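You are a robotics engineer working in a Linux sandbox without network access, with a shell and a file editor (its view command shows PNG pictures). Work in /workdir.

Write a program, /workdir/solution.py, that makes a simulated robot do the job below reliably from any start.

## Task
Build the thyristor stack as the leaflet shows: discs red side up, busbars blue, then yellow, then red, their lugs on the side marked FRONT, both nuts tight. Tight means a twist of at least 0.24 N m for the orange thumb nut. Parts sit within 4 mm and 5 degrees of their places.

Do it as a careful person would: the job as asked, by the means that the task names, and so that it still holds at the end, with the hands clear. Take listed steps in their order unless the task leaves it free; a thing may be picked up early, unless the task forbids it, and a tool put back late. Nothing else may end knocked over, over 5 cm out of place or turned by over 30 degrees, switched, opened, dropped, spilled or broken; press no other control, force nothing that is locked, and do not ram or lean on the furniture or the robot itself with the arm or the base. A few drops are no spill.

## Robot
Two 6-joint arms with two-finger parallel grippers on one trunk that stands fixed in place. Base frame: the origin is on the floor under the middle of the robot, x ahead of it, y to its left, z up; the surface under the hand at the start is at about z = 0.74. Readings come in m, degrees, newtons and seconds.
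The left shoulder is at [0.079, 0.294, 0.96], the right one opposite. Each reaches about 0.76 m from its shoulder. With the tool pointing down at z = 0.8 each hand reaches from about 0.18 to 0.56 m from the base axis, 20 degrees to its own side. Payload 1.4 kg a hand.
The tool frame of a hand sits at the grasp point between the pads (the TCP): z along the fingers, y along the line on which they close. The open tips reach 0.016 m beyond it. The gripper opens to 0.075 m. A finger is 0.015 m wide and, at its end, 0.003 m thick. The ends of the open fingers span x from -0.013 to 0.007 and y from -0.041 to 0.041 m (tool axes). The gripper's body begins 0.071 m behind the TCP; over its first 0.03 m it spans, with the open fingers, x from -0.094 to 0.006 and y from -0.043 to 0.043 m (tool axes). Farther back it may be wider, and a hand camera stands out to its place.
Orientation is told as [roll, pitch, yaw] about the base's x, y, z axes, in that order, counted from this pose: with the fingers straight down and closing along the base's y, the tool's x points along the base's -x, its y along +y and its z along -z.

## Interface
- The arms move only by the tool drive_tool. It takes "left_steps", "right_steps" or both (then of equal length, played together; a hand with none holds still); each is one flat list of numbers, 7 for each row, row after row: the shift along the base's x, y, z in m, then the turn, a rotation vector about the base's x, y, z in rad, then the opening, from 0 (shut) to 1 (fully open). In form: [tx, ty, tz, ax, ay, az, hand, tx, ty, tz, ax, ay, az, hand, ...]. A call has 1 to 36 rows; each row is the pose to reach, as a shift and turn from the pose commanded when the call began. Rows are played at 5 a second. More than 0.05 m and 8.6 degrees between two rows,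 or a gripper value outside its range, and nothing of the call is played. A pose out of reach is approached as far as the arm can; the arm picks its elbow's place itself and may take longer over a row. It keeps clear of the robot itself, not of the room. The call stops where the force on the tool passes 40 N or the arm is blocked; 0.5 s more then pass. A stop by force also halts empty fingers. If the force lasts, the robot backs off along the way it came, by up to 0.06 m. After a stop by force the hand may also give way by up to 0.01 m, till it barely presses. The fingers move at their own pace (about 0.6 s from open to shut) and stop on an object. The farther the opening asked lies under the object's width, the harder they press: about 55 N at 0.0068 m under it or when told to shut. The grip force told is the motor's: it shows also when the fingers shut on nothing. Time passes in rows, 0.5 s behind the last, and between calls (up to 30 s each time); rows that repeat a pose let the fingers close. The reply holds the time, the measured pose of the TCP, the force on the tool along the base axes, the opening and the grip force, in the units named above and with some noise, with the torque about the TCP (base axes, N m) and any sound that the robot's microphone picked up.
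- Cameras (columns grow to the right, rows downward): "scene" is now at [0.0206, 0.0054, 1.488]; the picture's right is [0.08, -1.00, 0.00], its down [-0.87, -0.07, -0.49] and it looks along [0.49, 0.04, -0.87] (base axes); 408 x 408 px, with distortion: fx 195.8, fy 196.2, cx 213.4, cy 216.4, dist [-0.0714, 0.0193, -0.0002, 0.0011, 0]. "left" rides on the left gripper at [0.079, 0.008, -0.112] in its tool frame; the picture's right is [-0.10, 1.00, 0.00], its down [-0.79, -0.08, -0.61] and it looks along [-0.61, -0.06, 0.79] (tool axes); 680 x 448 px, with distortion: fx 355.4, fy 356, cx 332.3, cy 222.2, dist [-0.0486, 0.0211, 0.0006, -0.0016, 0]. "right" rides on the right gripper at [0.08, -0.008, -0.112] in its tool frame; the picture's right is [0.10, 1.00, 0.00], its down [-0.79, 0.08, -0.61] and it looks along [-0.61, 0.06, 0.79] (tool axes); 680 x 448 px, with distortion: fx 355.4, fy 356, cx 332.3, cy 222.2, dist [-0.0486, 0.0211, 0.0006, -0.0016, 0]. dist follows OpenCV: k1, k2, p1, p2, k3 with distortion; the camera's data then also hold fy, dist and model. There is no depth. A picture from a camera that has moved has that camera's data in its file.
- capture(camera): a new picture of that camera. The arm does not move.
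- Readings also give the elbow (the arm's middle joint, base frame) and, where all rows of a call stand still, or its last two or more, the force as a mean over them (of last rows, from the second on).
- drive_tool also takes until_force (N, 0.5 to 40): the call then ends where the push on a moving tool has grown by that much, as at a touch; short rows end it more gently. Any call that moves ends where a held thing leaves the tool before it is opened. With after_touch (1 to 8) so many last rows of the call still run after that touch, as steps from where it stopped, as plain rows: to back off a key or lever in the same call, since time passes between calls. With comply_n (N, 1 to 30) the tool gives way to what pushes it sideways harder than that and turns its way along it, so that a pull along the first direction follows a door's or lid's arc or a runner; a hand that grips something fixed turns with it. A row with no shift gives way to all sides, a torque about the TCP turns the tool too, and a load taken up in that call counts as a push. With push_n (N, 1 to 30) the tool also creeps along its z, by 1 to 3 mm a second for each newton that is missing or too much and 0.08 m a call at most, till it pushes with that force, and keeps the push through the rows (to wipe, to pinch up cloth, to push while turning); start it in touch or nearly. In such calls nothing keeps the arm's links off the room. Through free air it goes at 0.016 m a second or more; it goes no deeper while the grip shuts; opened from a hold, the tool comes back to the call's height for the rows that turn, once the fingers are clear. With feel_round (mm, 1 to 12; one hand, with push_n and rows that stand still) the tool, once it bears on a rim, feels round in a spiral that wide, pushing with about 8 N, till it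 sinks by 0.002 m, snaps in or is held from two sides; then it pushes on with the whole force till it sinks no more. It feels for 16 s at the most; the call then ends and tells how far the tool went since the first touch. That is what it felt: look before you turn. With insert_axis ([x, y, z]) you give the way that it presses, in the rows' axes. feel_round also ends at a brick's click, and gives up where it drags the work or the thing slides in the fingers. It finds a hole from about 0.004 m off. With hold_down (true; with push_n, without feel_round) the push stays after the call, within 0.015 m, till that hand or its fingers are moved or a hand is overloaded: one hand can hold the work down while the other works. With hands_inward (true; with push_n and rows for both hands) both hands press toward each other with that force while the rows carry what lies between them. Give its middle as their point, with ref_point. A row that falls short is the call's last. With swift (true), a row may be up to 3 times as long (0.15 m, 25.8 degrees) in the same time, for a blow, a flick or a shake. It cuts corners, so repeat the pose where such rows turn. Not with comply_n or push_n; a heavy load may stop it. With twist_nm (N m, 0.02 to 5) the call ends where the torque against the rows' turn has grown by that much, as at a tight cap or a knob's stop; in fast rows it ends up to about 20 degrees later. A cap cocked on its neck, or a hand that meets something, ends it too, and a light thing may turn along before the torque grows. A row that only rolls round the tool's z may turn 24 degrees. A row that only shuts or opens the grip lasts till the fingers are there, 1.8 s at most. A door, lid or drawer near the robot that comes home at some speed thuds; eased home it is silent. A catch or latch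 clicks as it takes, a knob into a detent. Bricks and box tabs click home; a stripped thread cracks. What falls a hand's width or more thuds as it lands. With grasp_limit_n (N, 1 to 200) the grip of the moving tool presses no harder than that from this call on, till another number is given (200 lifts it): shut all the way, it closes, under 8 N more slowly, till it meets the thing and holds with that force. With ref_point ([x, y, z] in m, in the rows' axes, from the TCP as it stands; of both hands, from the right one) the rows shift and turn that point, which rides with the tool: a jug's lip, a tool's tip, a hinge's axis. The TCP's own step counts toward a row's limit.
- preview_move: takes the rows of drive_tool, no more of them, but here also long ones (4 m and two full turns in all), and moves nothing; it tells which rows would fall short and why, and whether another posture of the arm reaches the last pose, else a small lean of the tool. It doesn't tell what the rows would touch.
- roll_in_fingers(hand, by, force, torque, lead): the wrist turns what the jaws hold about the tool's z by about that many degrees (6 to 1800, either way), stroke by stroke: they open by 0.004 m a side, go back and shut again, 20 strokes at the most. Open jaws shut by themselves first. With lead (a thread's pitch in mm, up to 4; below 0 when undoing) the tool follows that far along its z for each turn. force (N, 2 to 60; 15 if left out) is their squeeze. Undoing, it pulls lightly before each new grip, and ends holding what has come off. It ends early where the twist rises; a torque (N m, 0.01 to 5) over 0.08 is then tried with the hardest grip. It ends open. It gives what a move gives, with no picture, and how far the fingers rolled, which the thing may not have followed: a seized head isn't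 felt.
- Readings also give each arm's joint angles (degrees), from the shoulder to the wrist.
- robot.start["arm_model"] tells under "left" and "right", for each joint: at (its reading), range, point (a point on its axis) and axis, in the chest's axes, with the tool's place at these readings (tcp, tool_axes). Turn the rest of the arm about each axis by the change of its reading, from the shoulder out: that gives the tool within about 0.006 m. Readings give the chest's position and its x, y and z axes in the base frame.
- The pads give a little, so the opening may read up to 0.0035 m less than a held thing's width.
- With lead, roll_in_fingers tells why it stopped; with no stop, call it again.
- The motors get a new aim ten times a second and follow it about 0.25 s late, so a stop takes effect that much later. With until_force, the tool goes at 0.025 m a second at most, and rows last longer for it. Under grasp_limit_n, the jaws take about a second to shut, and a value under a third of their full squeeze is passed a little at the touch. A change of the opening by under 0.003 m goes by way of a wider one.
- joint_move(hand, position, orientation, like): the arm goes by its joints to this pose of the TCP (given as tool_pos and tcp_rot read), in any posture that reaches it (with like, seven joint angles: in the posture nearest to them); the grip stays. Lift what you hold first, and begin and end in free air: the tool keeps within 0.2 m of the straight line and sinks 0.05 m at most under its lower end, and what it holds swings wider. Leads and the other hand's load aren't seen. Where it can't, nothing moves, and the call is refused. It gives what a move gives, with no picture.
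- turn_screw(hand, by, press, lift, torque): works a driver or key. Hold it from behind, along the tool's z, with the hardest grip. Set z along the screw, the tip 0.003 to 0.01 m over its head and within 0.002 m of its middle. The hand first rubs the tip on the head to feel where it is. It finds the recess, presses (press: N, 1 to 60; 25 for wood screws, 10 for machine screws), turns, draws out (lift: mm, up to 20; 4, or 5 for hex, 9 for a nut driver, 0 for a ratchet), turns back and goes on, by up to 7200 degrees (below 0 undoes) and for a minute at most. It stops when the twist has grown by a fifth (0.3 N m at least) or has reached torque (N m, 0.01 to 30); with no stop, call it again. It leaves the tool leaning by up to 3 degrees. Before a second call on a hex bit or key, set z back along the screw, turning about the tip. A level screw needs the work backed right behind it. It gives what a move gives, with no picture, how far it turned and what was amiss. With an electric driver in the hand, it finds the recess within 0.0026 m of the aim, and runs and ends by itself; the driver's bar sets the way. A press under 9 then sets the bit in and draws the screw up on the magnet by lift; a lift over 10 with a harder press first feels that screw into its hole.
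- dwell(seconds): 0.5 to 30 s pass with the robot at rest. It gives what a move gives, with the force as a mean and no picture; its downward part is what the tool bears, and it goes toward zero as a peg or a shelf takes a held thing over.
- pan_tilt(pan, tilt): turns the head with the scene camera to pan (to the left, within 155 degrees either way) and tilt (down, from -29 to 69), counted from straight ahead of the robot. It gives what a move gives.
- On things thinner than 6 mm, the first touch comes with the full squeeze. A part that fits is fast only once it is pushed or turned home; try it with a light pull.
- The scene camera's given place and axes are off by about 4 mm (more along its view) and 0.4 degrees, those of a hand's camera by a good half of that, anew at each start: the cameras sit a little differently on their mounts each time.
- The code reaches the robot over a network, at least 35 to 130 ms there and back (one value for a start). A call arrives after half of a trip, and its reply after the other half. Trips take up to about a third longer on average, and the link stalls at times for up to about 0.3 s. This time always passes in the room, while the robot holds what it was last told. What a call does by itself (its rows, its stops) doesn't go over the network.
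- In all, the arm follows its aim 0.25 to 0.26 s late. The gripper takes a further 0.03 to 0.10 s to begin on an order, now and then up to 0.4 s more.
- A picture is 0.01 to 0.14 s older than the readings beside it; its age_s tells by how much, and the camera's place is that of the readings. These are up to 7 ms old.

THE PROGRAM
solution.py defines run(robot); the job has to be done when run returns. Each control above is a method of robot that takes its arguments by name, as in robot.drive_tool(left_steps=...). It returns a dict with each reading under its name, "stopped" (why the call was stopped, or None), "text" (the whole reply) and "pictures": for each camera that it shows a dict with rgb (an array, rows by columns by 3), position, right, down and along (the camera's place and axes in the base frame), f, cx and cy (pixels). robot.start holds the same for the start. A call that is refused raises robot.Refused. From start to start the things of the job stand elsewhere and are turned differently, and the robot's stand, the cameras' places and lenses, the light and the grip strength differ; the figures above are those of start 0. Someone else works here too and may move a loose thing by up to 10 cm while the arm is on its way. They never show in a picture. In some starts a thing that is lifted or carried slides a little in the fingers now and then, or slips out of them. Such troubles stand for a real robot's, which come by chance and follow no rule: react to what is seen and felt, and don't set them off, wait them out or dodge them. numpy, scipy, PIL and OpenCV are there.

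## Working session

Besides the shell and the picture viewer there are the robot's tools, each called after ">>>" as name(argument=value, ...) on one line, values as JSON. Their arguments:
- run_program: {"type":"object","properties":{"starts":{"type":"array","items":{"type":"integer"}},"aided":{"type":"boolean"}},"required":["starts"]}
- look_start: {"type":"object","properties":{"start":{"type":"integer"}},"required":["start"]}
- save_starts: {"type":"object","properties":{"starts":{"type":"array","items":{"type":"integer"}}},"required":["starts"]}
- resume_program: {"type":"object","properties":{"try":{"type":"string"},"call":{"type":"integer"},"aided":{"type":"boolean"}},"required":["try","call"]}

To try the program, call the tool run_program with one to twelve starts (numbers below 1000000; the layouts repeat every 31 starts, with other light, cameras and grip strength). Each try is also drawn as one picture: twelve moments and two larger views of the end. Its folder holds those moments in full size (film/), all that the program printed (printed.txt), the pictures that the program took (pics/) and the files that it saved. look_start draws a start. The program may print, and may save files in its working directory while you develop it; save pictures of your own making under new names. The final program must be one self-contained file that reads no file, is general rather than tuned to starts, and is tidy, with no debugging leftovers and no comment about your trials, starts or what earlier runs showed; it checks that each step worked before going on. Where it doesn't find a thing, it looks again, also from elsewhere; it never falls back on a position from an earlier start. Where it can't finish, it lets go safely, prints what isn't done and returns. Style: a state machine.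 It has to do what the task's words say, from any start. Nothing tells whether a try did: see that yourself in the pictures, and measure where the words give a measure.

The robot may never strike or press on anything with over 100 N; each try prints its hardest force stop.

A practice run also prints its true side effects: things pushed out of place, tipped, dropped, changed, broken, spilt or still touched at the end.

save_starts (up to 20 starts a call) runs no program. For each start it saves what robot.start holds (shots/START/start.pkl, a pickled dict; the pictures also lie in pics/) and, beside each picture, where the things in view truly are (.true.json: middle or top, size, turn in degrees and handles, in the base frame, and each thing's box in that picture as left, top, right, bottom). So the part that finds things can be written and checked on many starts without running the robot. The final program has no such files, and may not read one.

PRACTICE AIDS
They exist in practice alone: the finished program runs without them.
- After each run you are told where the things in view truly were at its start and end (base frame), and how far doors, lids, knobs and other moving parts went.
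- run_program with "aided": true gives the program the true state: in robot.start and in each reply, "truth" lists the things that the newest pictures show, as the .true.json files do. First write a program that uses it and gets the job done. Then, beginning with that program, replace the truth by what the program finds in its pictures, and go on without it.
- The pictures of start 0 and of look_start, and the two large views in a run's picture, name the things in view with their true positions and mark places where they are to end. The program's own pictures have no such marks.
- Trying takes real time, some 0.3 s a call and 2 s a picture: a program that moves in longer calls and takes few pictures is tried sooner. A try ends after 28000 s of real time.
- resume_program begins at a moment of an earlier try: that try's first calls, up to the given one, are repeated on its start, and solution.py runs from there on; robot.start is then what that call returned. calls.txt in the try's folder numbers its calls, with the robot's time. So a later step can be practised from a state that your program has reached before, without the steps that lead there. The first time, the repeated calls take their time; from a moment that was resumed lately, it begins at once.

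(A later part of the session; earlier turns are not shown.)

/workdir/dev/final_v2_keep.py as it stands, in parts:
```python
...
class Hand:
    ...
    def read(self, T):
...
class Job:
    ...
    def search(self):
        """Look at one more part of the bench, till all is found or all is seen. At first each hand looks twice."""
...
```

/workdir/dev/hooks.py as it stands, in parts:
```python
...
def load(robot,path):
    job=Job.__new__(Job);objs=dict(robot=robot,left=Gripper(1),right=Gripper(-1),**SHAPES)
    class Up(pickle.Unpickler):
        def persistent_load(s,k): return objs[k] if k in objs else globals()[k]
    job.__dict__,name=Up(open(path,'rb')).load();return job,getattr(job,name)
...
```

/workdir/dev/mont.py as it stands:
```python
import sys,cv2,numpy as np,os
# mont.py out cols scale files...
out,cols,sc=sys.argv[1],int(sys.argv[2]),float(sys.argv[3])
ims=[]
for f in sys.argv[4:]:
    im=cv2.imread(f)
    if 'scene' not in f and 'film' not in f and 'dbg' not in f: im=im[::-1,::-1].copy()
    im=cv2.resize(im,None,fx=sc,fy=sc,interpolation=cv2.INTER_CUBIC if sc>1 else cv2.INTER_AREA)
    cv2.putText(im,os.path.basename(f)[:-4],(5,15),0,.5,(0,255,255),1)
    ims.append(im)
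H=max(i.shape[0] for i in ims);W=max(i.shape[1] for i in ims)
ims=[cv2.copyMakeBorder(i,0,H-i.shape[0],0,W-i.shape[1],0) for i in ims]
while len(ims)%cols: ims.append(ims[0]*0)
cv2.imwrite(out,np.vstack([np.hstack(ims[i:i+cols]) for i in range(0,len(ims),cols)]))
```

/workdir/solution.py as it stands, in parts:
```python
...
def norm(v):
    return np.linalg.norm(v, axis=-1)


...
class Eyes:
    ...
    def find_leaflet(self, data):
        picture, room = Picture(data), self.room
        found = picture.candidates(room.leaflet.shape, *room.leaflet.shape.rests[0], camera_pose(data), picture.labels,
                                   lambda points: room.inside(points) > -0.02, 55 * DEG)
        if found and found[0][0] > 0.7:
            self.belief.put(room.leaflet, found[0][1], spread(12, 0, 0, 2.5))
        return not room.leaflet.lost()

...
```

```bash
cd /workdir; ls runs/026_start24 runs/026_start24/pics | head -20; ls runs/026_start24/pics | grep -c true; tail -60 runs/026_start24/log.txt | cut -c1-200; cat dev/hooks.py | head -90
```

```text
runs/026_start24:
both_033.jpg
both_099.jpg
both_107.jpg
both_114.jpg
both_143.jpg
both_146.jpg
both_156.jpg
both_187.jpg
both_191.jpg
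both_200.jpg
both_214.jpg
both_218.jpg
both_226.jpg
both_269.jpg
both_272.jpg
both_282.jpg
both_324.jpg
both_328.jpg
both_337.jpg
0
#844  twist 10 z 176.4 gap -0.3 False turned 1759 | None by 97.6 lag [-0.5  0.9  0.8  0.6] Tz 0.09 op 30.8
#845  look l 0.68 seen 12 innov 0.1 cool!0.53/47/1 disc!0.49/37/0 | thum 0.93/14/1 true-est [-5.9  -0.34 -0.49] tilt 0 z 0.916 yaw -144.0
#845 RUN_DOWN 2697s 
#849  twist 10 z 176.2 gap -0.6 False turned 1857 | None by 97.7 lag [-0.3  1.  -0.3  0.3] Tz 0.13 op 30.8
#853  twist 10 z 176.1 gap -0.6 False turned 1955 | None by 97.8 lag [-0.7  1.   0.2  0.3] Tz 0.1 op 30.8
#857  twist 10 z 176.1 gap -0.6 False turned 2052 | None by 97.6 lag [ 2.  -0.4 -0.6  0.4] Tz 0.21 op 30.8
#858  look l 0.63 seen 12 innov 0.2 blue!0.75/20/1 insu!0.47/36/0 | thum 0.93/14/1 true-est [-5.86 -0.51 -1.13] tilt 0 z 0.915 yaw -58.0
#858 TIGHTEN 2784s 
#862  twist 35 z 176.1 gap -0.6 False turned 2080 | None by 27.6 lag [-0.3  2.   1.1  1.1] Tz 0.08 op 30.4
#862 RUN_DOWN 2819s 
#866  twist 10 z 176.1 gap -0.6 True turned 2114 | row 7  by 34.3 lag [0. 0. 0. 0.] Tz -0.1 op 31.2
#866 TIGHTEN 2839s 
#871  twist 35 z 176.1 gap -0.6 True turned 2120 | row 10 by 5.2 lag [0. 0. 0. 0.] Tz -0.01 op 30.4 | row 3  by 0.3 lag [0. 0. 0. 0.] Tz 0.13 op 30.4
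#871 LEAVE_NUT 2859s 
#873  look r 0.68 seen 5 innov 0.5  | thum 0.75/40/2 true-est [-7.67 -1.19 -1.26] tilt 0 z 0.915 yaw -113.0
#874  look l 0.61 seen 12 innov 0.3 blue!0.75/20/2 disc!0.51/37/0 | thum 0.75/28/1 true-est [-7.5  -1.33 -1.04] tilt 0 z 0.915 yaw -113.0
#874 CHOOSE 2863s 
#874 REACH_NUT 2863s 
#877  look l 0.64 seen 12 innov 1.1  | thum 0.55/40/1 true-est [-6.43 -1.26 -0.38] tilt 0 z 0.917 yaw -7.0
#878  look r 0.80 seen 3 innov 0.5  | thum 0.88/32/3 true-est [-6.41 -1.22 -0.5 ] tilt 0 z 0.917 yaw -7.0
#879 RUN_DOWN 2873s 
#883  twist 10 z 177.0 gap 0.3 False turned 97 | None by 97.1 lag [-1.3  1.6 -3.   0.8] Tz 0.09 op 31.2
#887  twist 10 z 176.6 gap -0.0 False turned 194 | None by 97.2 lag [-2.2  1.9 -1.1  0.7] Tz 0.18 op 30.8
#891  twist 10 z 176.3 gap -0.3 False turned 292 | None by 97.5 lag [-2.1  1.7  0.1  0.7] Tz 0.03 op 30.8
#892  look l 0.69 seen 11 innov 0.3  | thum 0.62/16/0 true-est [-6.24 -1.52 -0.66] tilt 0 z 0.916 yaw 111.0
#892 RUN_DOWN 2951s 
#896  twist 10 z 176.1 gap -0.5 False turned 389 | None by 97.2 lag [-1.8  1.3  0.5  1.2] Tz 0.17 op 31.2
#900  twist 10 z 176.0 gap -0.6 True turned 434 | row 7  by 44.5 lag [0. 0. 0. 0.] Tz -0.05 op 30.8
#900 TIGHTEN 2985s 
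#904  twist 35 z 176.0 gap -0.6 False turned 461 | None by 27.5 lag [0.1 2.7 1.8 1.4] Tz 0.17 op 30.8
#904 RUN_DOWN 3011s 
#908  twist 10 z 176.0 gap -0.6 True turned 482 | row 4  by 20.5 lag [0. 0. 0. 0.] Tz -0.05 op 31.2
#908 TIGHTEN 3018s 
#912  twist 35 z 176.0 gap -0.6 False turned 509 | None by 27.2 lag [0.6 3.3 2.9 1.8] Tz 0.22 op 30.8
#912 RUN_DOWN 3044s 
#917  twist 10 z 176.0 gap -0.6 True turned 524 | row 3  by 15.5 lag [0. 0. 0. 0.] Tz -0.03 op 30.4
#917 TIGHTEN 3052s 
#922  twist 35 z 176.0 gap -0.6 False turned 552 | None by 27.6 lag [ 0.3  2.5 -0.4  1.7] Tz 0.18 op 30.8
#922 RUN_DOWN 3081s 
#926  twist 10 z 176.0 gap -0.6 True turned 564 | row 3  by 11.8 lag [0. 0. 0. 0.] Tz -0.04 op 30.8
#926 TIGHTEN 3087s 
#930  twist 35 z 176.0 gap -0.6 False turned 591 | None by 27.3 lag [0.5 3.4 2.2 1.9] Tz 0.38 op 30.0
#930 RUN_DOWN 3126s 
#935  twist 10 z 176.0 gap -0.6 True turned 592 | row 2  by 1.5 lag [0. 0. 0. 0.] Tz -0.02 op 30.8
#935 TIGHTEN 3138s 
#940  twist 35 z 176.0 gap -0.6 True turned 593 | row 3  by 0.2 lag [0. 0. 0. 0.] Tz 0.0 op 30.0 | row 3  by 0.3 lag [0. 0. 0. 0.] Tz 0.0 op 30.0
#940 LEAVE_NUT 3151s 
#942  look r 0.74 seen 4 innov 0.6 insu!0.45/22/1 | thum 0.84/32/3 true-est [-6.25 -1.94 -1.81] tilt 0 z 0.915 yaw -85.0
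#943  look l 0.68 seen 11 innov 0.7  | thum 0.72/40/2 true-est [-5.92 -1.85 -1.55] tilt 0 z 0.915 yaw -85.0
#943 CHOOSE 3156s 
#943 REACH_NUT 3156s 
#946  look l 0.68 seen 12 innov 0.9  | thum 0.96/28/1 true-est [-6.48 -0.77 -1.17] tilt 0 z 0.915 yaw -113.0
#947  look r 0.77 seen 5 innov 1.6 insu!0.52/21/0 | thum 0.78/40/1 true-est [-6.59 -0.38 -1.07] tilt 0 z 0.915 yaw -113.0
#948 TIGHTEN 3165s 
#953  twist 35 z 176.3 gap -0.3 True turned 1 | row 4  by 0.4 lag [0. 0. 0. 0.] Tz 0.09 op 30.4 | row 4  by 0.3 lag [0. 0. 0. 0.] Tz 0.02 op 30.4
#953 LEAVE_NUT 3179s 
#955  look r 0.78 seen 4 innov 0.6 insu!0.40/20/0 | thum 0.75/40/0 true-est [-6.63 -0.24 -1.03] tilt 0 z 0.915 yaw -113.0
#956  look l 0.72 seen 12 innov 0.2  | thum 0.93/28/0 true-est [-6.67 -0.25 -1.17] tilt 0 z 0.915 yaw -113.0
#956 CHOOSE 3184s 
#956 FINISH 3184s 

# ======== development hooks
import pickle,io,os,time,glob,json,traceback
np.set_printoptions(precision=1,suppress=True,linewidth=220)
class Spy:
    def __init__(s,robot,n=0):
        s.r=robot;s.n=n;s.start=robot.start;s.Refused=robot.Refused;s.truth=[];s.last=None
    def __getattr__(s,name):
        f=getattr(s.r,name)
        def call(**kw):
            s.n+=1;r=f(**kw)
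            if name=='capture': s.truth=r.get('truth') or s.truth
            else: s.last=r
            for k in r:
                if 'out of reach' in k: log(JOB,'  !!',k,r[k])
            if r.get('stopped') and 'torque grew' not in r['stopped']: log(JOB,'  STOP',r['stopped'])
            t=r.get('text','')
            for key in('ound','hear','thud','click','crack'):
                i=t.find(key)
                if i>=0 and name!='capture': log(JOB,'  !!',t[max(0,i-10):i+70].replace('\n',' '));break
            return r
        return call
LOGFILE=[]
def log(job,*a):
    line=' '.join(map(str,('#%d'%job.robot.n,*a)));LOGFILE.append(line+'\n')
    if a[0] in('TROUBLE','FINISH','GIVE_UP'): print(line,flush=True)
def BENCH(job): return job.foot.T if not job.foot.lost() else turn(2,-135*DEG)
JOB=None
def truth_err(job,thing):
    c=thing.middle() if 'busbar' in thing.shape.name else carry(thing.world(),np.array([[0,0,thing.shape.middle[2]]]))[0]
    ts=[t for t in job.robot.truth if truth_name(t)==thing.shape.name]
    if not ts: return ''
    t=min(ts,key=lambda t:norm(t['centre']-c));return 'true-est %s tilt %s'%((t['centre']-c)@BENCH(job)[:3,:3]*1e3,t['tilt'])+(' z %s yaw %s'%(t['foot_top_z'][0],t['yaw']) if 'nut' in t['name'] else '')
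_look=Eyes.look
def look(self,arm,spared=None):
    job=JOB;fits={};_fit=Eyes.fit
    def fit(s,a,thing,*k,**kw):
        fits[thing]=_fit(s,a,thing,*k,**kw);return fits[thing]
    lost=set(job.room.lost());Eyes.fit=fit;before=arm.hand.frames(arm.hand.q)[6];q=arm.hand.q
    try: seen=_look(self,arm,spared)
    finally: Eyes.fit=_fit
    im=canvas(arm.picture)
    for f in fits.values():
        if f.count: draw_fit(im,arm.picture,f)
    cv2.imwrite('dbg_%03d.jpg'%job.robot.n,im[::-1,::-1],[1,85])
    th=job.move.thing if job.move else None
    o=' '.join('%s!%.2f/%d/%.0f'%(t.shape.name[:4],f.share,f.count,f.surprise) for t,f in fits.items() if t not in seen and f.count>=20)
    x=''
    if th in fits: x='| %s %.2f/%d/%.0f %s'%(th.shape.name[:4],fits[th].share,fits[th].count,fits[th].surprise,truth_err(job,th))
    if th is not None and th.parent is job.move.arm.hand: x+=' inhand %s'%(step_between(np.eye(4),job.move.grip@th.T)*U)
    x+=''.join(' LOST '+t.shape.name for t in set(job.room.lost())-lost)
    shares='>'.join(SHARES);SHARES.clear()
    log(job,' look',arm.side[0],shares,'seen',len(seen),'innov %.1f'%(norm(arm.hand.frames(q)[6][:3,3]-before[:3,3])*1e3),o,x)
    return seen
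Eyes.look=look
_lay_all=Eyes.lay_all;SHARES=[]
def lay_all(self,arm,things):
    r=_lay_all(self,arm,things);SHARES.append('%.2f'%r[0]);return r
Eyes.lay_all=lay_all
_look_both=Eyes.look_both
def look_both(self,arm,thing):
    job=JOB;fits=[];_fit=Eyes.fit
    def fit(s,a,t,*k,**kw):
        f=_fit(s,a,t,*k,**kw)
        if t is thing: fits.append((a,f))
        return f
    Eyes.fit=fit;before=thing.world()
    try: seen=_look_both(self,arm,thing)
    finally: Eyes.fit=_fit
    ims=[]
    for a in (arm.partner,arm):
        im=canvas(a.picture);f=Fit(a.picture,thing.shape,inv(a.eye.world())@thing.world(),np.eye(6)*1e-10,self.blockers(a,self.room.others(thing)),spans=(2,))
        if f.count: draw_fit(im,a.picture,f)
        ims.append(im[::-1,::-1])
    cv2.imwrite('both_%03d.jpg'%job.robot.n,np.hstack(ims),[1,85])
    x=' inhand %s'%(step_between(np.eye(4),job.move.grip@thing.T)*U) if thing.parent is arm.hand else ' seat %s'%(step_between(np.eye(4),inv(job.seated())@thing.T)*U)
    log(job,' both',thing.shape.name[:4],'n',seen.count(thing),' '.join('%s%.2f/%d/%.0f'%(a.side[0],f.share,f.count,f.surprise) for a,f in fits),'moved %.1f'%(norm((thing.world()-before)[:3,3])*1e3),truth_err(job,thing),x)
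    return seen
Eyes.look_both=look_both
_find=Eyes.find
def find(self,arm,thing):
    a=thing.world();r=_find(self,arm,thing)
    if r: log(JOB,' found',thing.shape.name,'moved %.0f'%(norm((thing.world()-a)[:2,3])*1e3) if a[2,3]>0 else '',truth_err(JOB,thing))
    return r
Eyes.find=find
_lettered=Eyes.lettered
def lettered(self,arm,points):
    r=_lettered(self,arm,points);p=carry(inv(arm.eye.world()),points);shown=arm.picture.shows(p,self.blockers(arm,self.room.others()))
    if shown.any(): log(JOB,' lettered',r,'shown %.2f'%shown.mean(),np.percentile(sample(arm.picture.smooth,arm.picture.project(p[shown])[None])[0,:,0],[15,50,85]))
    return r
```

```bash
cd /workdir; python3 - <<'EOF'
import re,glob
n=same=0
for f in sorted(glob.glob('runs/0[12]*/log.txt')):
    L=open(f).read().split('\n');out=[];state=None;yaw=None;firm=0;first=None;tw=[]
    for i,l in enumerate(L):
        m=re.search(r'thum .*yaw (-?\d+)',l)
        if 'REACH_NUT' in l: first=None;tw=[];state='reach'
        if m and state=='reach': first=int(m[1])
        if ' twist ' in l: tw.append(l.split()[2]+l.split()[7][0]);state='turn'
        if 'LEAVE_NUT' in l: state='leave'
        if m and state=='leave':
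            state=None
            if tw and tw[-1]=='35T':
                recheck=tw[0].startswith('35')
                out.append(f'{first}->{m[1]}'+('*' if recheck else '')+f'({len(tw)})')
    if out: print(f[5:-8],' '.join(out))
EOF
```

```text
023_start14 149->173(24) 127->-66*(4) 174->173*(1)
023_start15 76->-25(26) -24->-90(6) -23->-25*(1)
023_start16 180->81(26) 102->15(6) 83->81*(1)
023_start17 18->0(25) 142->85*(7) 2->0*(1)
023_start19 -172->104(27) -139->176*(7) 106->104*(9) 176->176*(1)
023_start23 142->107(26) 0->-74*(7) 110->107*(1)
026_start24 174->-113(24) -7->-85(14) -113->-113*(1)
026_start26 -93->153(26) -30->-100(7) 154->153*(1)
026_start29 144->64(25) -78->-128(6) 66->64*(1)
026_start30 164->-92(23) 86->50*(9) -91->-92*(1)
```

```bash
cd /workdir; ls runs/028_start83735/pics | head -6; ls runs/028_start83735/pics | wc -l; f=$(ls runs/028_start83735/pics/*left*.json | sed -n 40p); echo $f; cut -c1-900 $f | head -40; grep -n -i "red" solution.py | head -20
```

```text
000_left.json
000_left.png
000_right.json
000_right.png
000_scene.json
000_scene.png
406
runs/028_start83735/pics/258_left.json
{"position": [0.5373, 0.082, 0.7965], "right": [-0.7387, 0.6623, 0.1254], "down": [0.1268, -0.0463, 0.9908], "along": [0.662, 0.7478, -0.0497], "f": 355.4, "cx": 332.3, "cy": 222.2, "fy": 356.0, "dist": [-0.0486, 0.0211, 0.0006, -0.0016, 0], "model": "radial", "age_s": 0.11}
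193:# Two shades of each colour against the mat: the logarithms of red to green, of blue to green and of the brightness.
197:           'red': [(1.0, -0.1, -0.3), (1.55, -0.1, -0.7)], 'orange': [(0.76, -0.6, 0.15), (0.88, -1.05, -0.2)],
213:    """Edges and coloured spots to see a thing by; hulls and skin points to keep clear of it."""
427:    s.paint('red', 20.5 * around(14) + 16 * EZ)
790:                covered = cv2.fillConvexPoly(np.zeros(labels.shape, np.uint8), outline, 1) > 0
791:                labels[covered] = np.where(np.isin(labels[covered], colours), BLACK, labels[covered])
1414:    def lay_scene(self, arm, spared):
1420:            shown = [thing for thing in self.room.others(spared)
1437:    def look(self, arm, spared=None):
1439:        seen, doubtful = self.lay_scene(arm, spared)
1493:    def lettered(self, arm, points):
1619:                total, before = dijkstra(cost, indices=1, return_predecessors=True)
1963:           'red busbar', 'cooling block', 'insulator', 'clamp bar', NUT, NUT]
1978:            busbar_shape('blue', -22), busbar_shape('yellow', 0), busbar_shape('red', 22), rest_shape())}
2145:        """The front of the foot is its lettered side: the near one, unless that is blank."""
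2152:        lettered = self.eyes.lettered(arm, carry(foot.T, face)) if foot in self.eyes.look(arm) else None
2153:        if lettered is None:
2155:        if not lettered:
```

```bash
cd /workdir; sed -n 418,432p solution.py; cat > /tmp/discs.py <<'EOF'
import json,glob,cv2,numpy as np,os
feet={'028_start95455':(.474,-.163),'028_start50386':(.544,-.021),'028_start61121':(.509,-.127),'028_start42095':(.509,-.056),'028_start83735':(.544,-.021)}
import sys
def foot(run):
    if run in feet: return feet[run]
    # the rods' place from the closest meeting of the last pictures' lines of sight
    A=np.zeros((3,3));b=np.zeros(3)
    for f in sorted(glob.glob(f'runs/{run}/pics/*_[lr]*t.json'),key=lambda f:int(os.path.basename(f).split('_')[0]))[-70:]:
        j=json.load(open(f));im=cv2.imread(f[:-4]+'png').astype(float)+5
        m=(im[...,2]/im[...,1]>1.7)&(im[...,0]/im[...,1]<.6)&(im[...,2]>90)
        if m.sum()<300: continue
        v,u=np.argwhere(m).mean(0);d=np.array(j['along'])+np.array(j['right'])*(u-j['cx'])/j['f']+np.array(j['down'])*(v-j['cy'])/j['f'];d/=np.linalg.norm(d)
        P=np.eye(3)-np.outer(d,d);A+=P;b+=P@j['position']
    return np.linalg.solve(A,b)[:2]
rows=[]
for run in sorted(os.path.basename(p) for p in glob.glob('runs/02[78]_*')):
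    c=np.array([*foot(run),.84]);items=[]
    for f in sorted(glob.glob(f'runs/{run}/pics/*_[lr]*t.json'),key=lambda f:int(os.path.basename(f).split('_')[0])):
        j=json.load(open(f));R=np.array([j['right'],j['down'],j['along']]);p=R@(c-j['position'])
        if p[2]<.05 or np.linalg.norm(p)>.32 or j['position'][2]<.9: continue
        u,v=p[:2]/p[2]*j['f']+[j['cx'],j['cy']]
        if not(60<u<620 and 40<v<410): continue
        s=int(.075/p[2]*j['f']);im=cv2.imread(f[:-4]+'png')
        crop=cv2.resize(cv2.getRectSubPix(im,(2*s,2*s),(float(u),float(v))),(100,100),interpolation=cv2.INTER_AREA)
        if j['down'][2]>0: crop=crop[::-1,::-1].copy()
        x=crop.astype(float)+5;red=((x[...,2]/x[...,1]>2.3)&(x[...,0]/x[...,1]>.7)&(x[...,2]>60))[20:80,20:80].sum()
        items.append((int(os.path.basename(f).split('_')[0]),red,crop))
    keep=[it for it in items if it[1]>60]
    keep=[keep[int(k)] for k in np.linspace(0,len(keep)-1,min(14,len(keep)))] if keep else []
    row=np.zeros((100,1500,3),np.uint8);cv2.putText(row,run[9:],(5,55),0,.7,(255,255,255),2)
    for k,(n,red,crop) in enumerate(keep):
        cv2.putText(crop,str(n),(2,12),0,.4,(0,255,255),1);row[:,100*(k+1):100*(k+2)]=crop
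    rows.append(row);print(run,c.round(3),len(items),len(keep))
cv2.imwrite('m.png',np.vstack(rows))
EOF
rm -f m.png; python3 /tmp/discs.py
```

```text
def disc_shape():
    s = Shape('disc', 20, 0, 1.2)
    s.drum(0, 23.5, 6, 16, sides=3)
    s.drum(0, 25, 4, 6)
    s.drum(0, 15.5, 0, 20)
    s.circle(0, 16, 23.4, 1, 1, 24)
    s.circle(0, 4, 25, -1, 1, 24, True)
    s.paint('red', 20.5 * around(14) + 16 * EZ)
    for up, boss in ((1, 20), (-1, 0)):
        s.circle(0, boss, 15.5, up, 1, 20, up < 0)
        s.paint('grey', 9 * around(7) + boss * EZ, up * EZ)
    s.paint('grey', 20.5 * around(14) + 4 * EZ, -EZ)
    s.paint('grey', 23.5 * around(10) + 11 * EZ, around(10))
027_start2179 [ 0.487 -0.115  0.84 ] 38 10
027_start29558 [ 0.521 -0.099  0.84 ] 21 4
027_start44796 [ 0.556 -0.058  0.84 ] 43 4
027_start61909 [ 0.543 -0.032  0.84 ] 23 6
027_start86571 [ 0.423 -0.152  0.84 ] 13 0
028_start42095 [ 0.509 -0.056  0.84 ] 30 7
028_start50386 [ 0.544 -0.021  0.84 ] 34 9
028_start61121 [ 0.509 -0.127  0.84 ] 41 13
028_start83735 [ 0.544 -0.021  0.84 ] 38 12
028_start95455 [ 0.474 -0.163  0.84 ] 38 10
```

View /workdir/m.png

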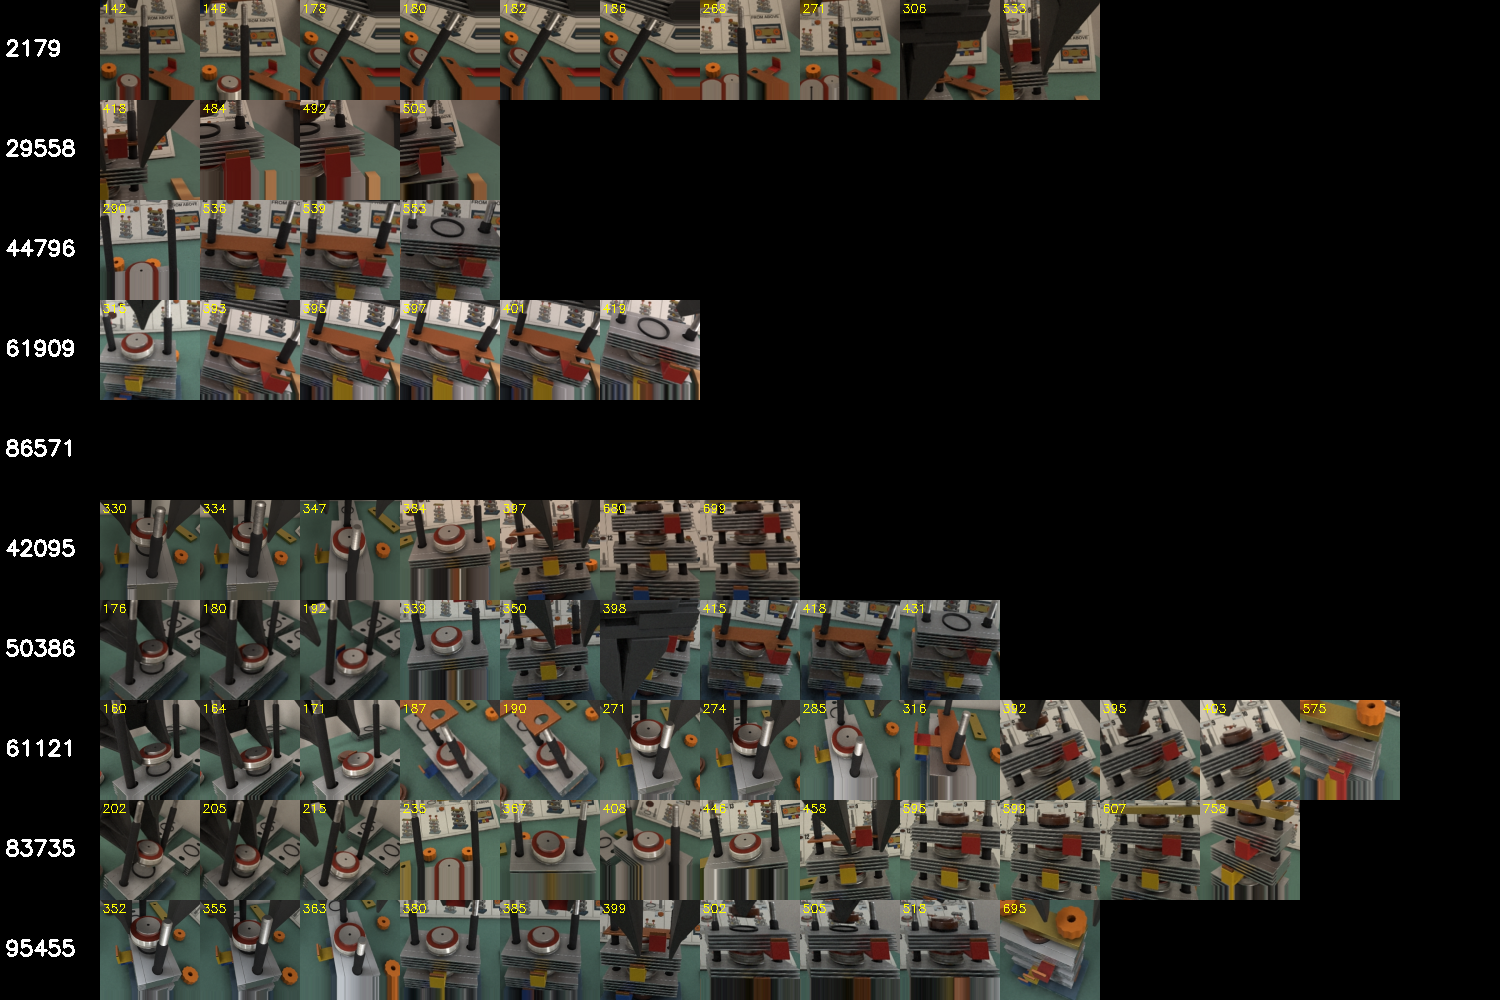

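```bash
cd /workdir; cat > /tmp/discs2.py <<'EOF'
import json,glob,cv2,numpy as np,os
rows=[]
for run in sorted(os.path.basename(p) for p in glob.glob('runs/02[78]_*')):
    found=[[],[]]
    for f in sorted(glob.glob(f'runs/{run}/pics/*_[lr]*t.json'),key=lambda f:int(os.path.basename(f).split('_')[0])):
        j=json.load(open(f));im=cv2.imread(f[:-4]+'png');x=cv2.GaussianBlur(im,(0,0),.7).astype(float)+5
        m=((x[...,2]/x[...,1]>1.9)&(x[...,0]/x[...,1]>.68)&(x[...,2]>40)).astype(np.uint8)
        for c in cv2.findContours(m,cv2.RETR_EXTERNAL,cv2.CHAIN_APPROX_NONE)[0]:
            if len(c)<90: continue
            h=cv2.convexHull(c);k=np.zeros_like(m);cv2.fillConvexPoly(k,h,1)
            if len(h)<8: continue
            (u,v),(a,b),_=cv2.fitEllipse(h);fill=m[k>0].mean()
            if not(.25<fill<.68 and abs(k.sum()/(np.pi*a*b/4)-1)<.12 and a/b>.25 and b>35) or not(0<=u<680 and 0<=v<448) or m[int(v),int(u)]: continue
            d=np.array([(u-j['cx'])/j['f'],(v-j['cy'])/j['f'],1]);p=j['position']+d@np.array([j['right'],j['down'],j['along']])*(.047*j['f']/b)
            if .795<p[2]<.885:
                s=int(1.5*b);crop=cv2.resize(cv2.getRectSubPix(im,(2*s,2*s),(u,v)),(125,125),interpolation=cv2.INTER_AREA)
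                if j['down'][2]>0: crop=crop[::-1,::-1].copy()
                cv2.putText(crop,'%s %.3f'%(os.path.basename(f).split('_')[0],p[2]),(2,12),0,.4,(0,255,255),1)
                found[int(p[2]>.84)].append(crop)
    row=np.zeros((125,750,3),np.uint8);cv2.putText(row,run[9:],(5,65),0,.7,(255,255,255),2)
    for level in (0,1):
        for k,crop in enumerate(found[level][-2:]): row[:,110+level*290+125*k:235+level*290+125*k]=crop
    rows.append(row);print(run,[len(x) for x in found])
cv2.imwrite('m.png',np.hstack([np.vstack(rows[:5]),np.vstack(rows[5:])]))
EOF
rm -f m.png; python3 /tmp/discs2.py
```

```text
027_start2179 [9, 4]
027_start29558 [2, 4]
027_start44796 [1, 8]
027_start61909 [1, 5]
027_start86571 [5, 1]
028_start42095 [7, 3]
028_start50386 [8, 4]
028_start61121 [6, 2]
028_start83735 [1, 7]
028_start95455 [6, 5]
```

View /workdir/m.png

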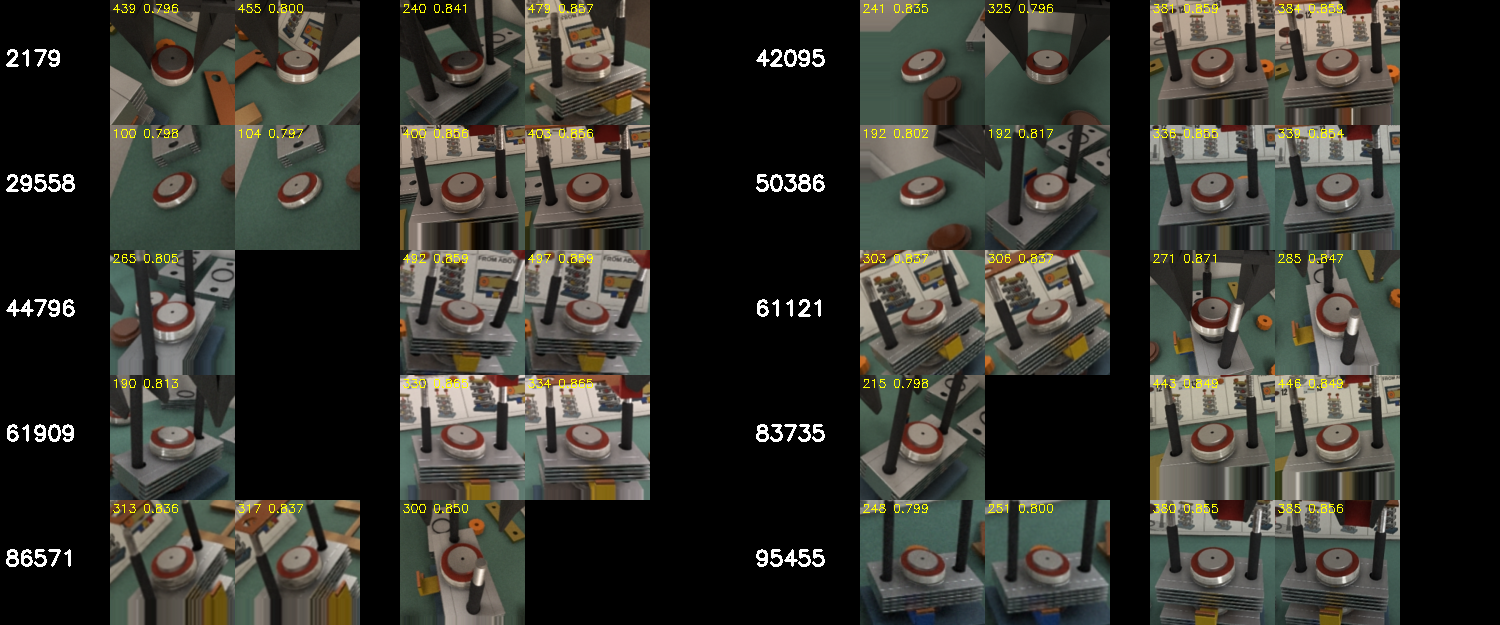

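```bash
cd /workdir; python3 - <<'EOF'
s=open('/tmp/discs2.py').read()
s=s.replace("sorted(os.path.basename(p) for p in glob.glob('runs/02[78]_*'))","['027_start29558','027_start86571','028_start42095']")
s=s.replace(".795<p[2]<.885",".77<p[2]<.885 and 120<int(os.path.basename(f).split('_')[0])<300").replace("found[int(p[2]>.84)]","found[0]").replace(".25<fill<.68",".2<fill<.72").replace("<.12 and","<.2 and")
s=s[:s.index("    row=np.zeros")]+'''    row=np.zeros((125,1610,3),np.uint8);cv2.putText(row,run[9:],(5,65),0,.7,(255,255,255),2)
    for k,crop in enumerate(found[0][:12]): row[:,110+125*k:235+125*k]=crop
    rows.append(row)
cv2.imwrite('m.png',np.vstack(rows))
'''
open('/tmp/discs3.py','w').write(s)
EOF
rm -f m.png; python3 /tmp/discs3.py; for r in runs/02[78]_*; do cmp solution.py $r/solution.py || echo DIFFERS $r; done; python3 -m py_compile solution.py && echo compiles; grep -nE "open\(|truth|pickle|imwrite|imread|np\.load" solution.py; grep -n "^import\|^from\|print(" solution.py; cat runs/02[78]_*/printed.txt | sort | uniq -c
```

```text
compiles
17:from collections import namedtuple
18:from contextlib import suppress
19:from functools import cached_property
21:import cv2
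22:import numpy as np
23:from scipy import ndimage
24:from scipy.sparse.csgraph import dijkstra
25:from scipy.spatial import ConvexHull, cKDTree
26:from scipy.spatial.transform import Rotation
2551:        print(f'Trouble: {trouble}.')
2617:        print(f'Not done. Not on the stack: {", ".join(missing) or "nothing"}. '
2623:        print('The stack is built, and both nuts are tight.')
     10 The stack is built, and both nuts are tight.
      1 Trouble: the blue busbar slipped out.
      1 Trouble: the cooling block is not seen.
      5 Trouble: the cooling block slipped out.
      1 Trouble: the disc does not sit in its place.
      1 Trouble: the disc slipped out.
      1 Trouble: the insulator does not sit in its place.
      1 Trouble: the thumb nut does not go down.
```

View /workdir/m.png

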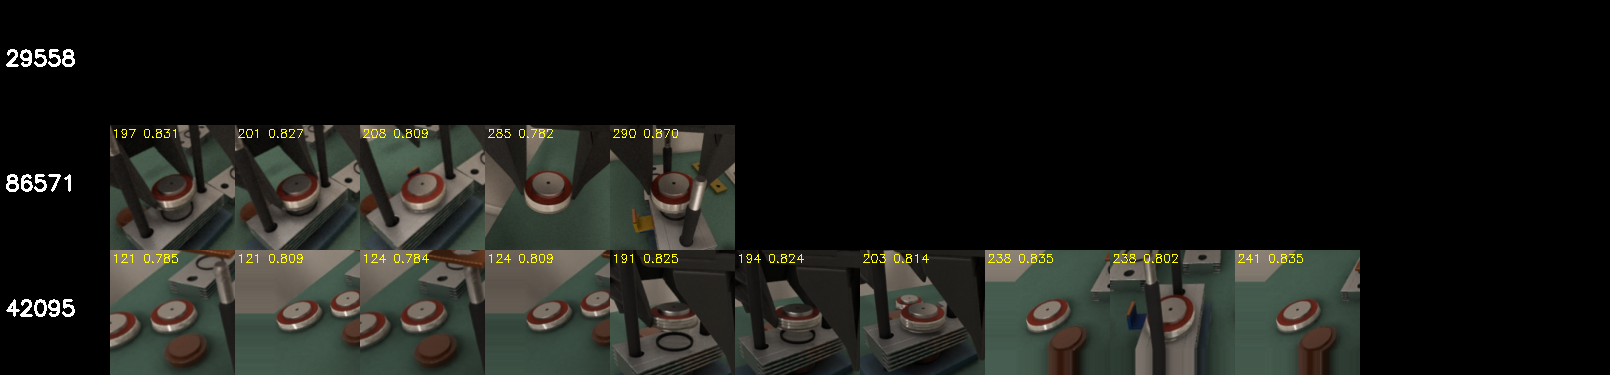

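```bash
cd /workdir; rm -f m.png; fs=$(ls runs/027_start29558/pics/*_[lr]*t.png | awk -F/ '{split($NF,a,"_"); if (a[1]+0>=195 && a[1]+0<=275) print}' | head -30); python3 dev/mont.py m.png 6 0.38 $fs; echo $fs | wc -w
```

```text
20
```

View /workdir/m.png

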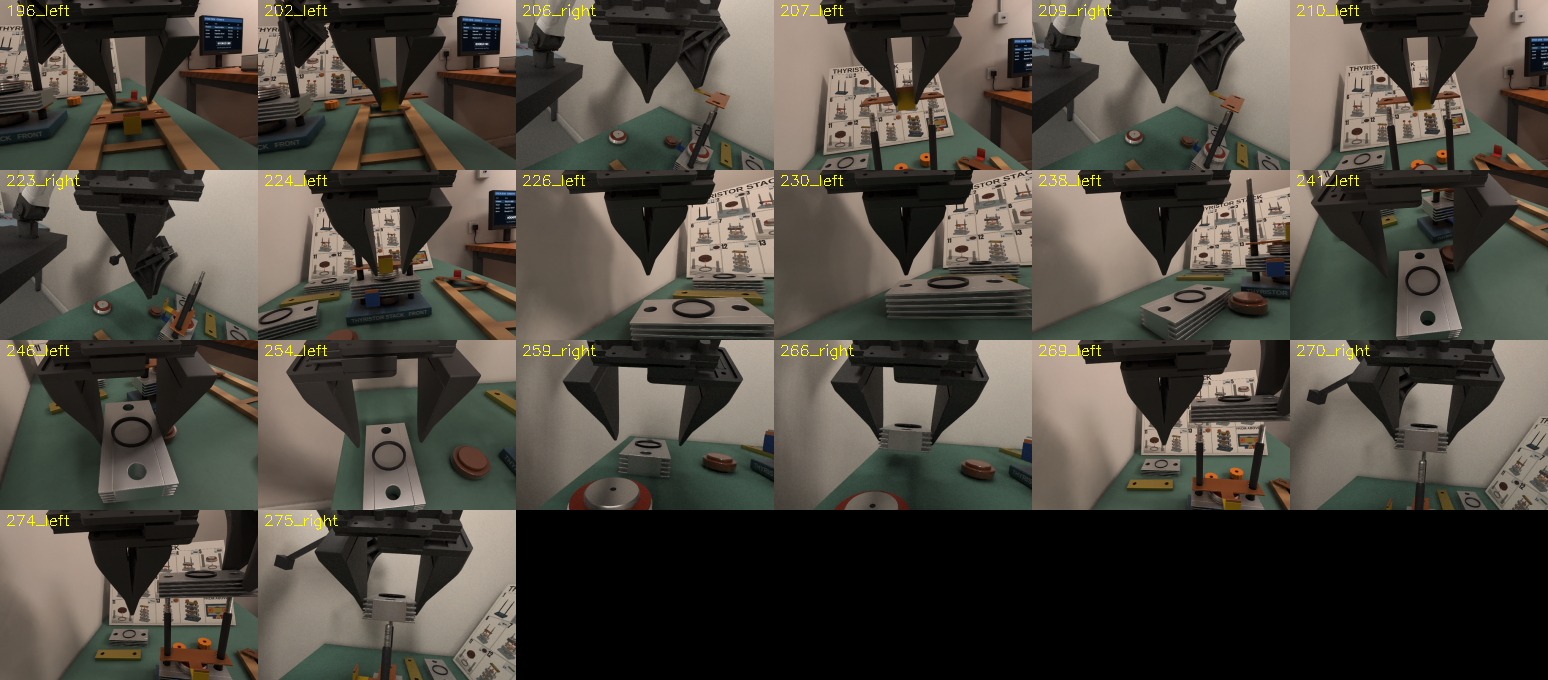

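```bash
cd /workdir; rm -f m.png; python3 -c "
import cv2
im=cv2.imread('runs/027_start29558/pics/206_right.png');cv2.imwrite('m.png',cv2.resize(im[270:448,400:640],None,fx=3,fy=3,interpolation=cv2.INTER_CUBIC))"; wc -l runs/002_start1/solution.py; head -12 runs/002_start1/solution.py | cut -c1-160; tail -2 runs/002_start1/calls.txt; for r in runs/02[78]_*; do echo $r $(grep -c Trouble $r/printed.txt); done; cmp solution.py /tmp/final_v2.py && echo final-in-place
```

```text
runs/027_start2179 3
runs/027_start29558 0
runs/027_start44796 2
runs/027_start61909 0
runs/027_start86571 0
runs/028_start42095 0
runs/028_start50386 2
runs/028_start61121 1
runs/028_start83735 2
runs/028_start95455 1
final-in-placewc: runs/002_start1/solution.py: No such file or directory
head: cannot open 'runs/002_start1/solution.py' for reading: No such file or directory
tail: cannot open 'runs/002_start1/calls.txt' for reading: No such file or directory
```

View /workdir/m.png

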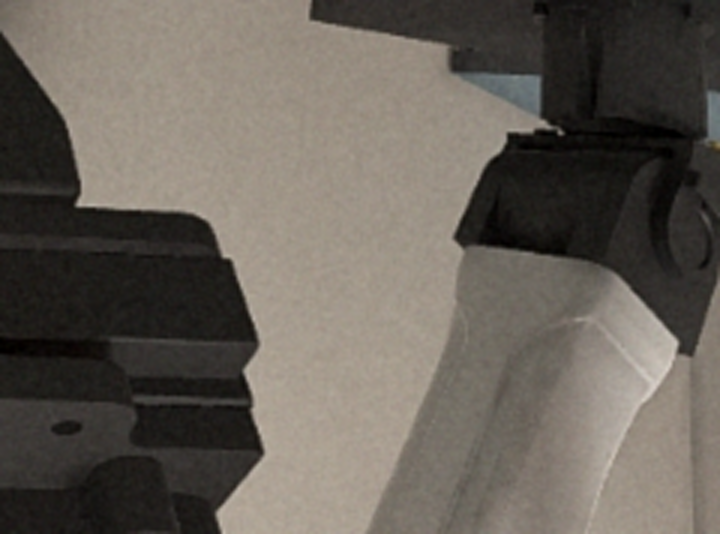

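```bash
cd /workdir; rm -f m.png; python3 -c "
import cv2
im=cv2.imread('runs/027_start29558/pics/206_right.png')[::-1,::-1];cv2.imwrite('m.png',cv2.resize(im[270:448,400:640],None,fx=3,fy=3,interpolation=cv2.INTER_CUBIC))"; ls runs/002_start1 | head -5; for r in runs/00* runs/01[0-5]*; do [ -f $r/calls.txt ] && echo $r $(wc -l < $r/calls.txt) $(wc -l < $r/solution.py); done 2>/dev/null
```

```text
pics
runs/004_start0 14 43
runs/005_start0 26 81
runs/006_start0 41 91
runs/007_start0 3 132
runs/007_start21 3 132
runs/009_start0 32 94
runs/010_start0 47 93
runs/011_start0 189 1552
runs/012_start0 52 1788
runs/012_start22 39 1788
runs/013_start22 90 1752
runs/014_start0 145 1795
runs/015_start0 90 1780
```

View /workdir/m.png

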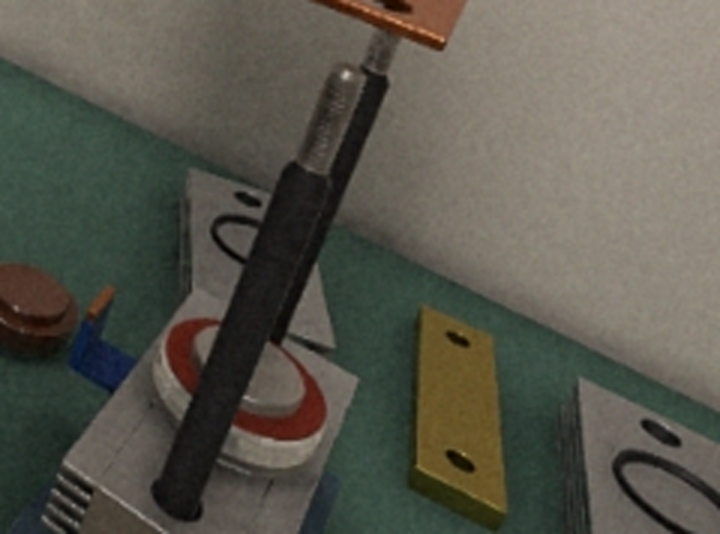

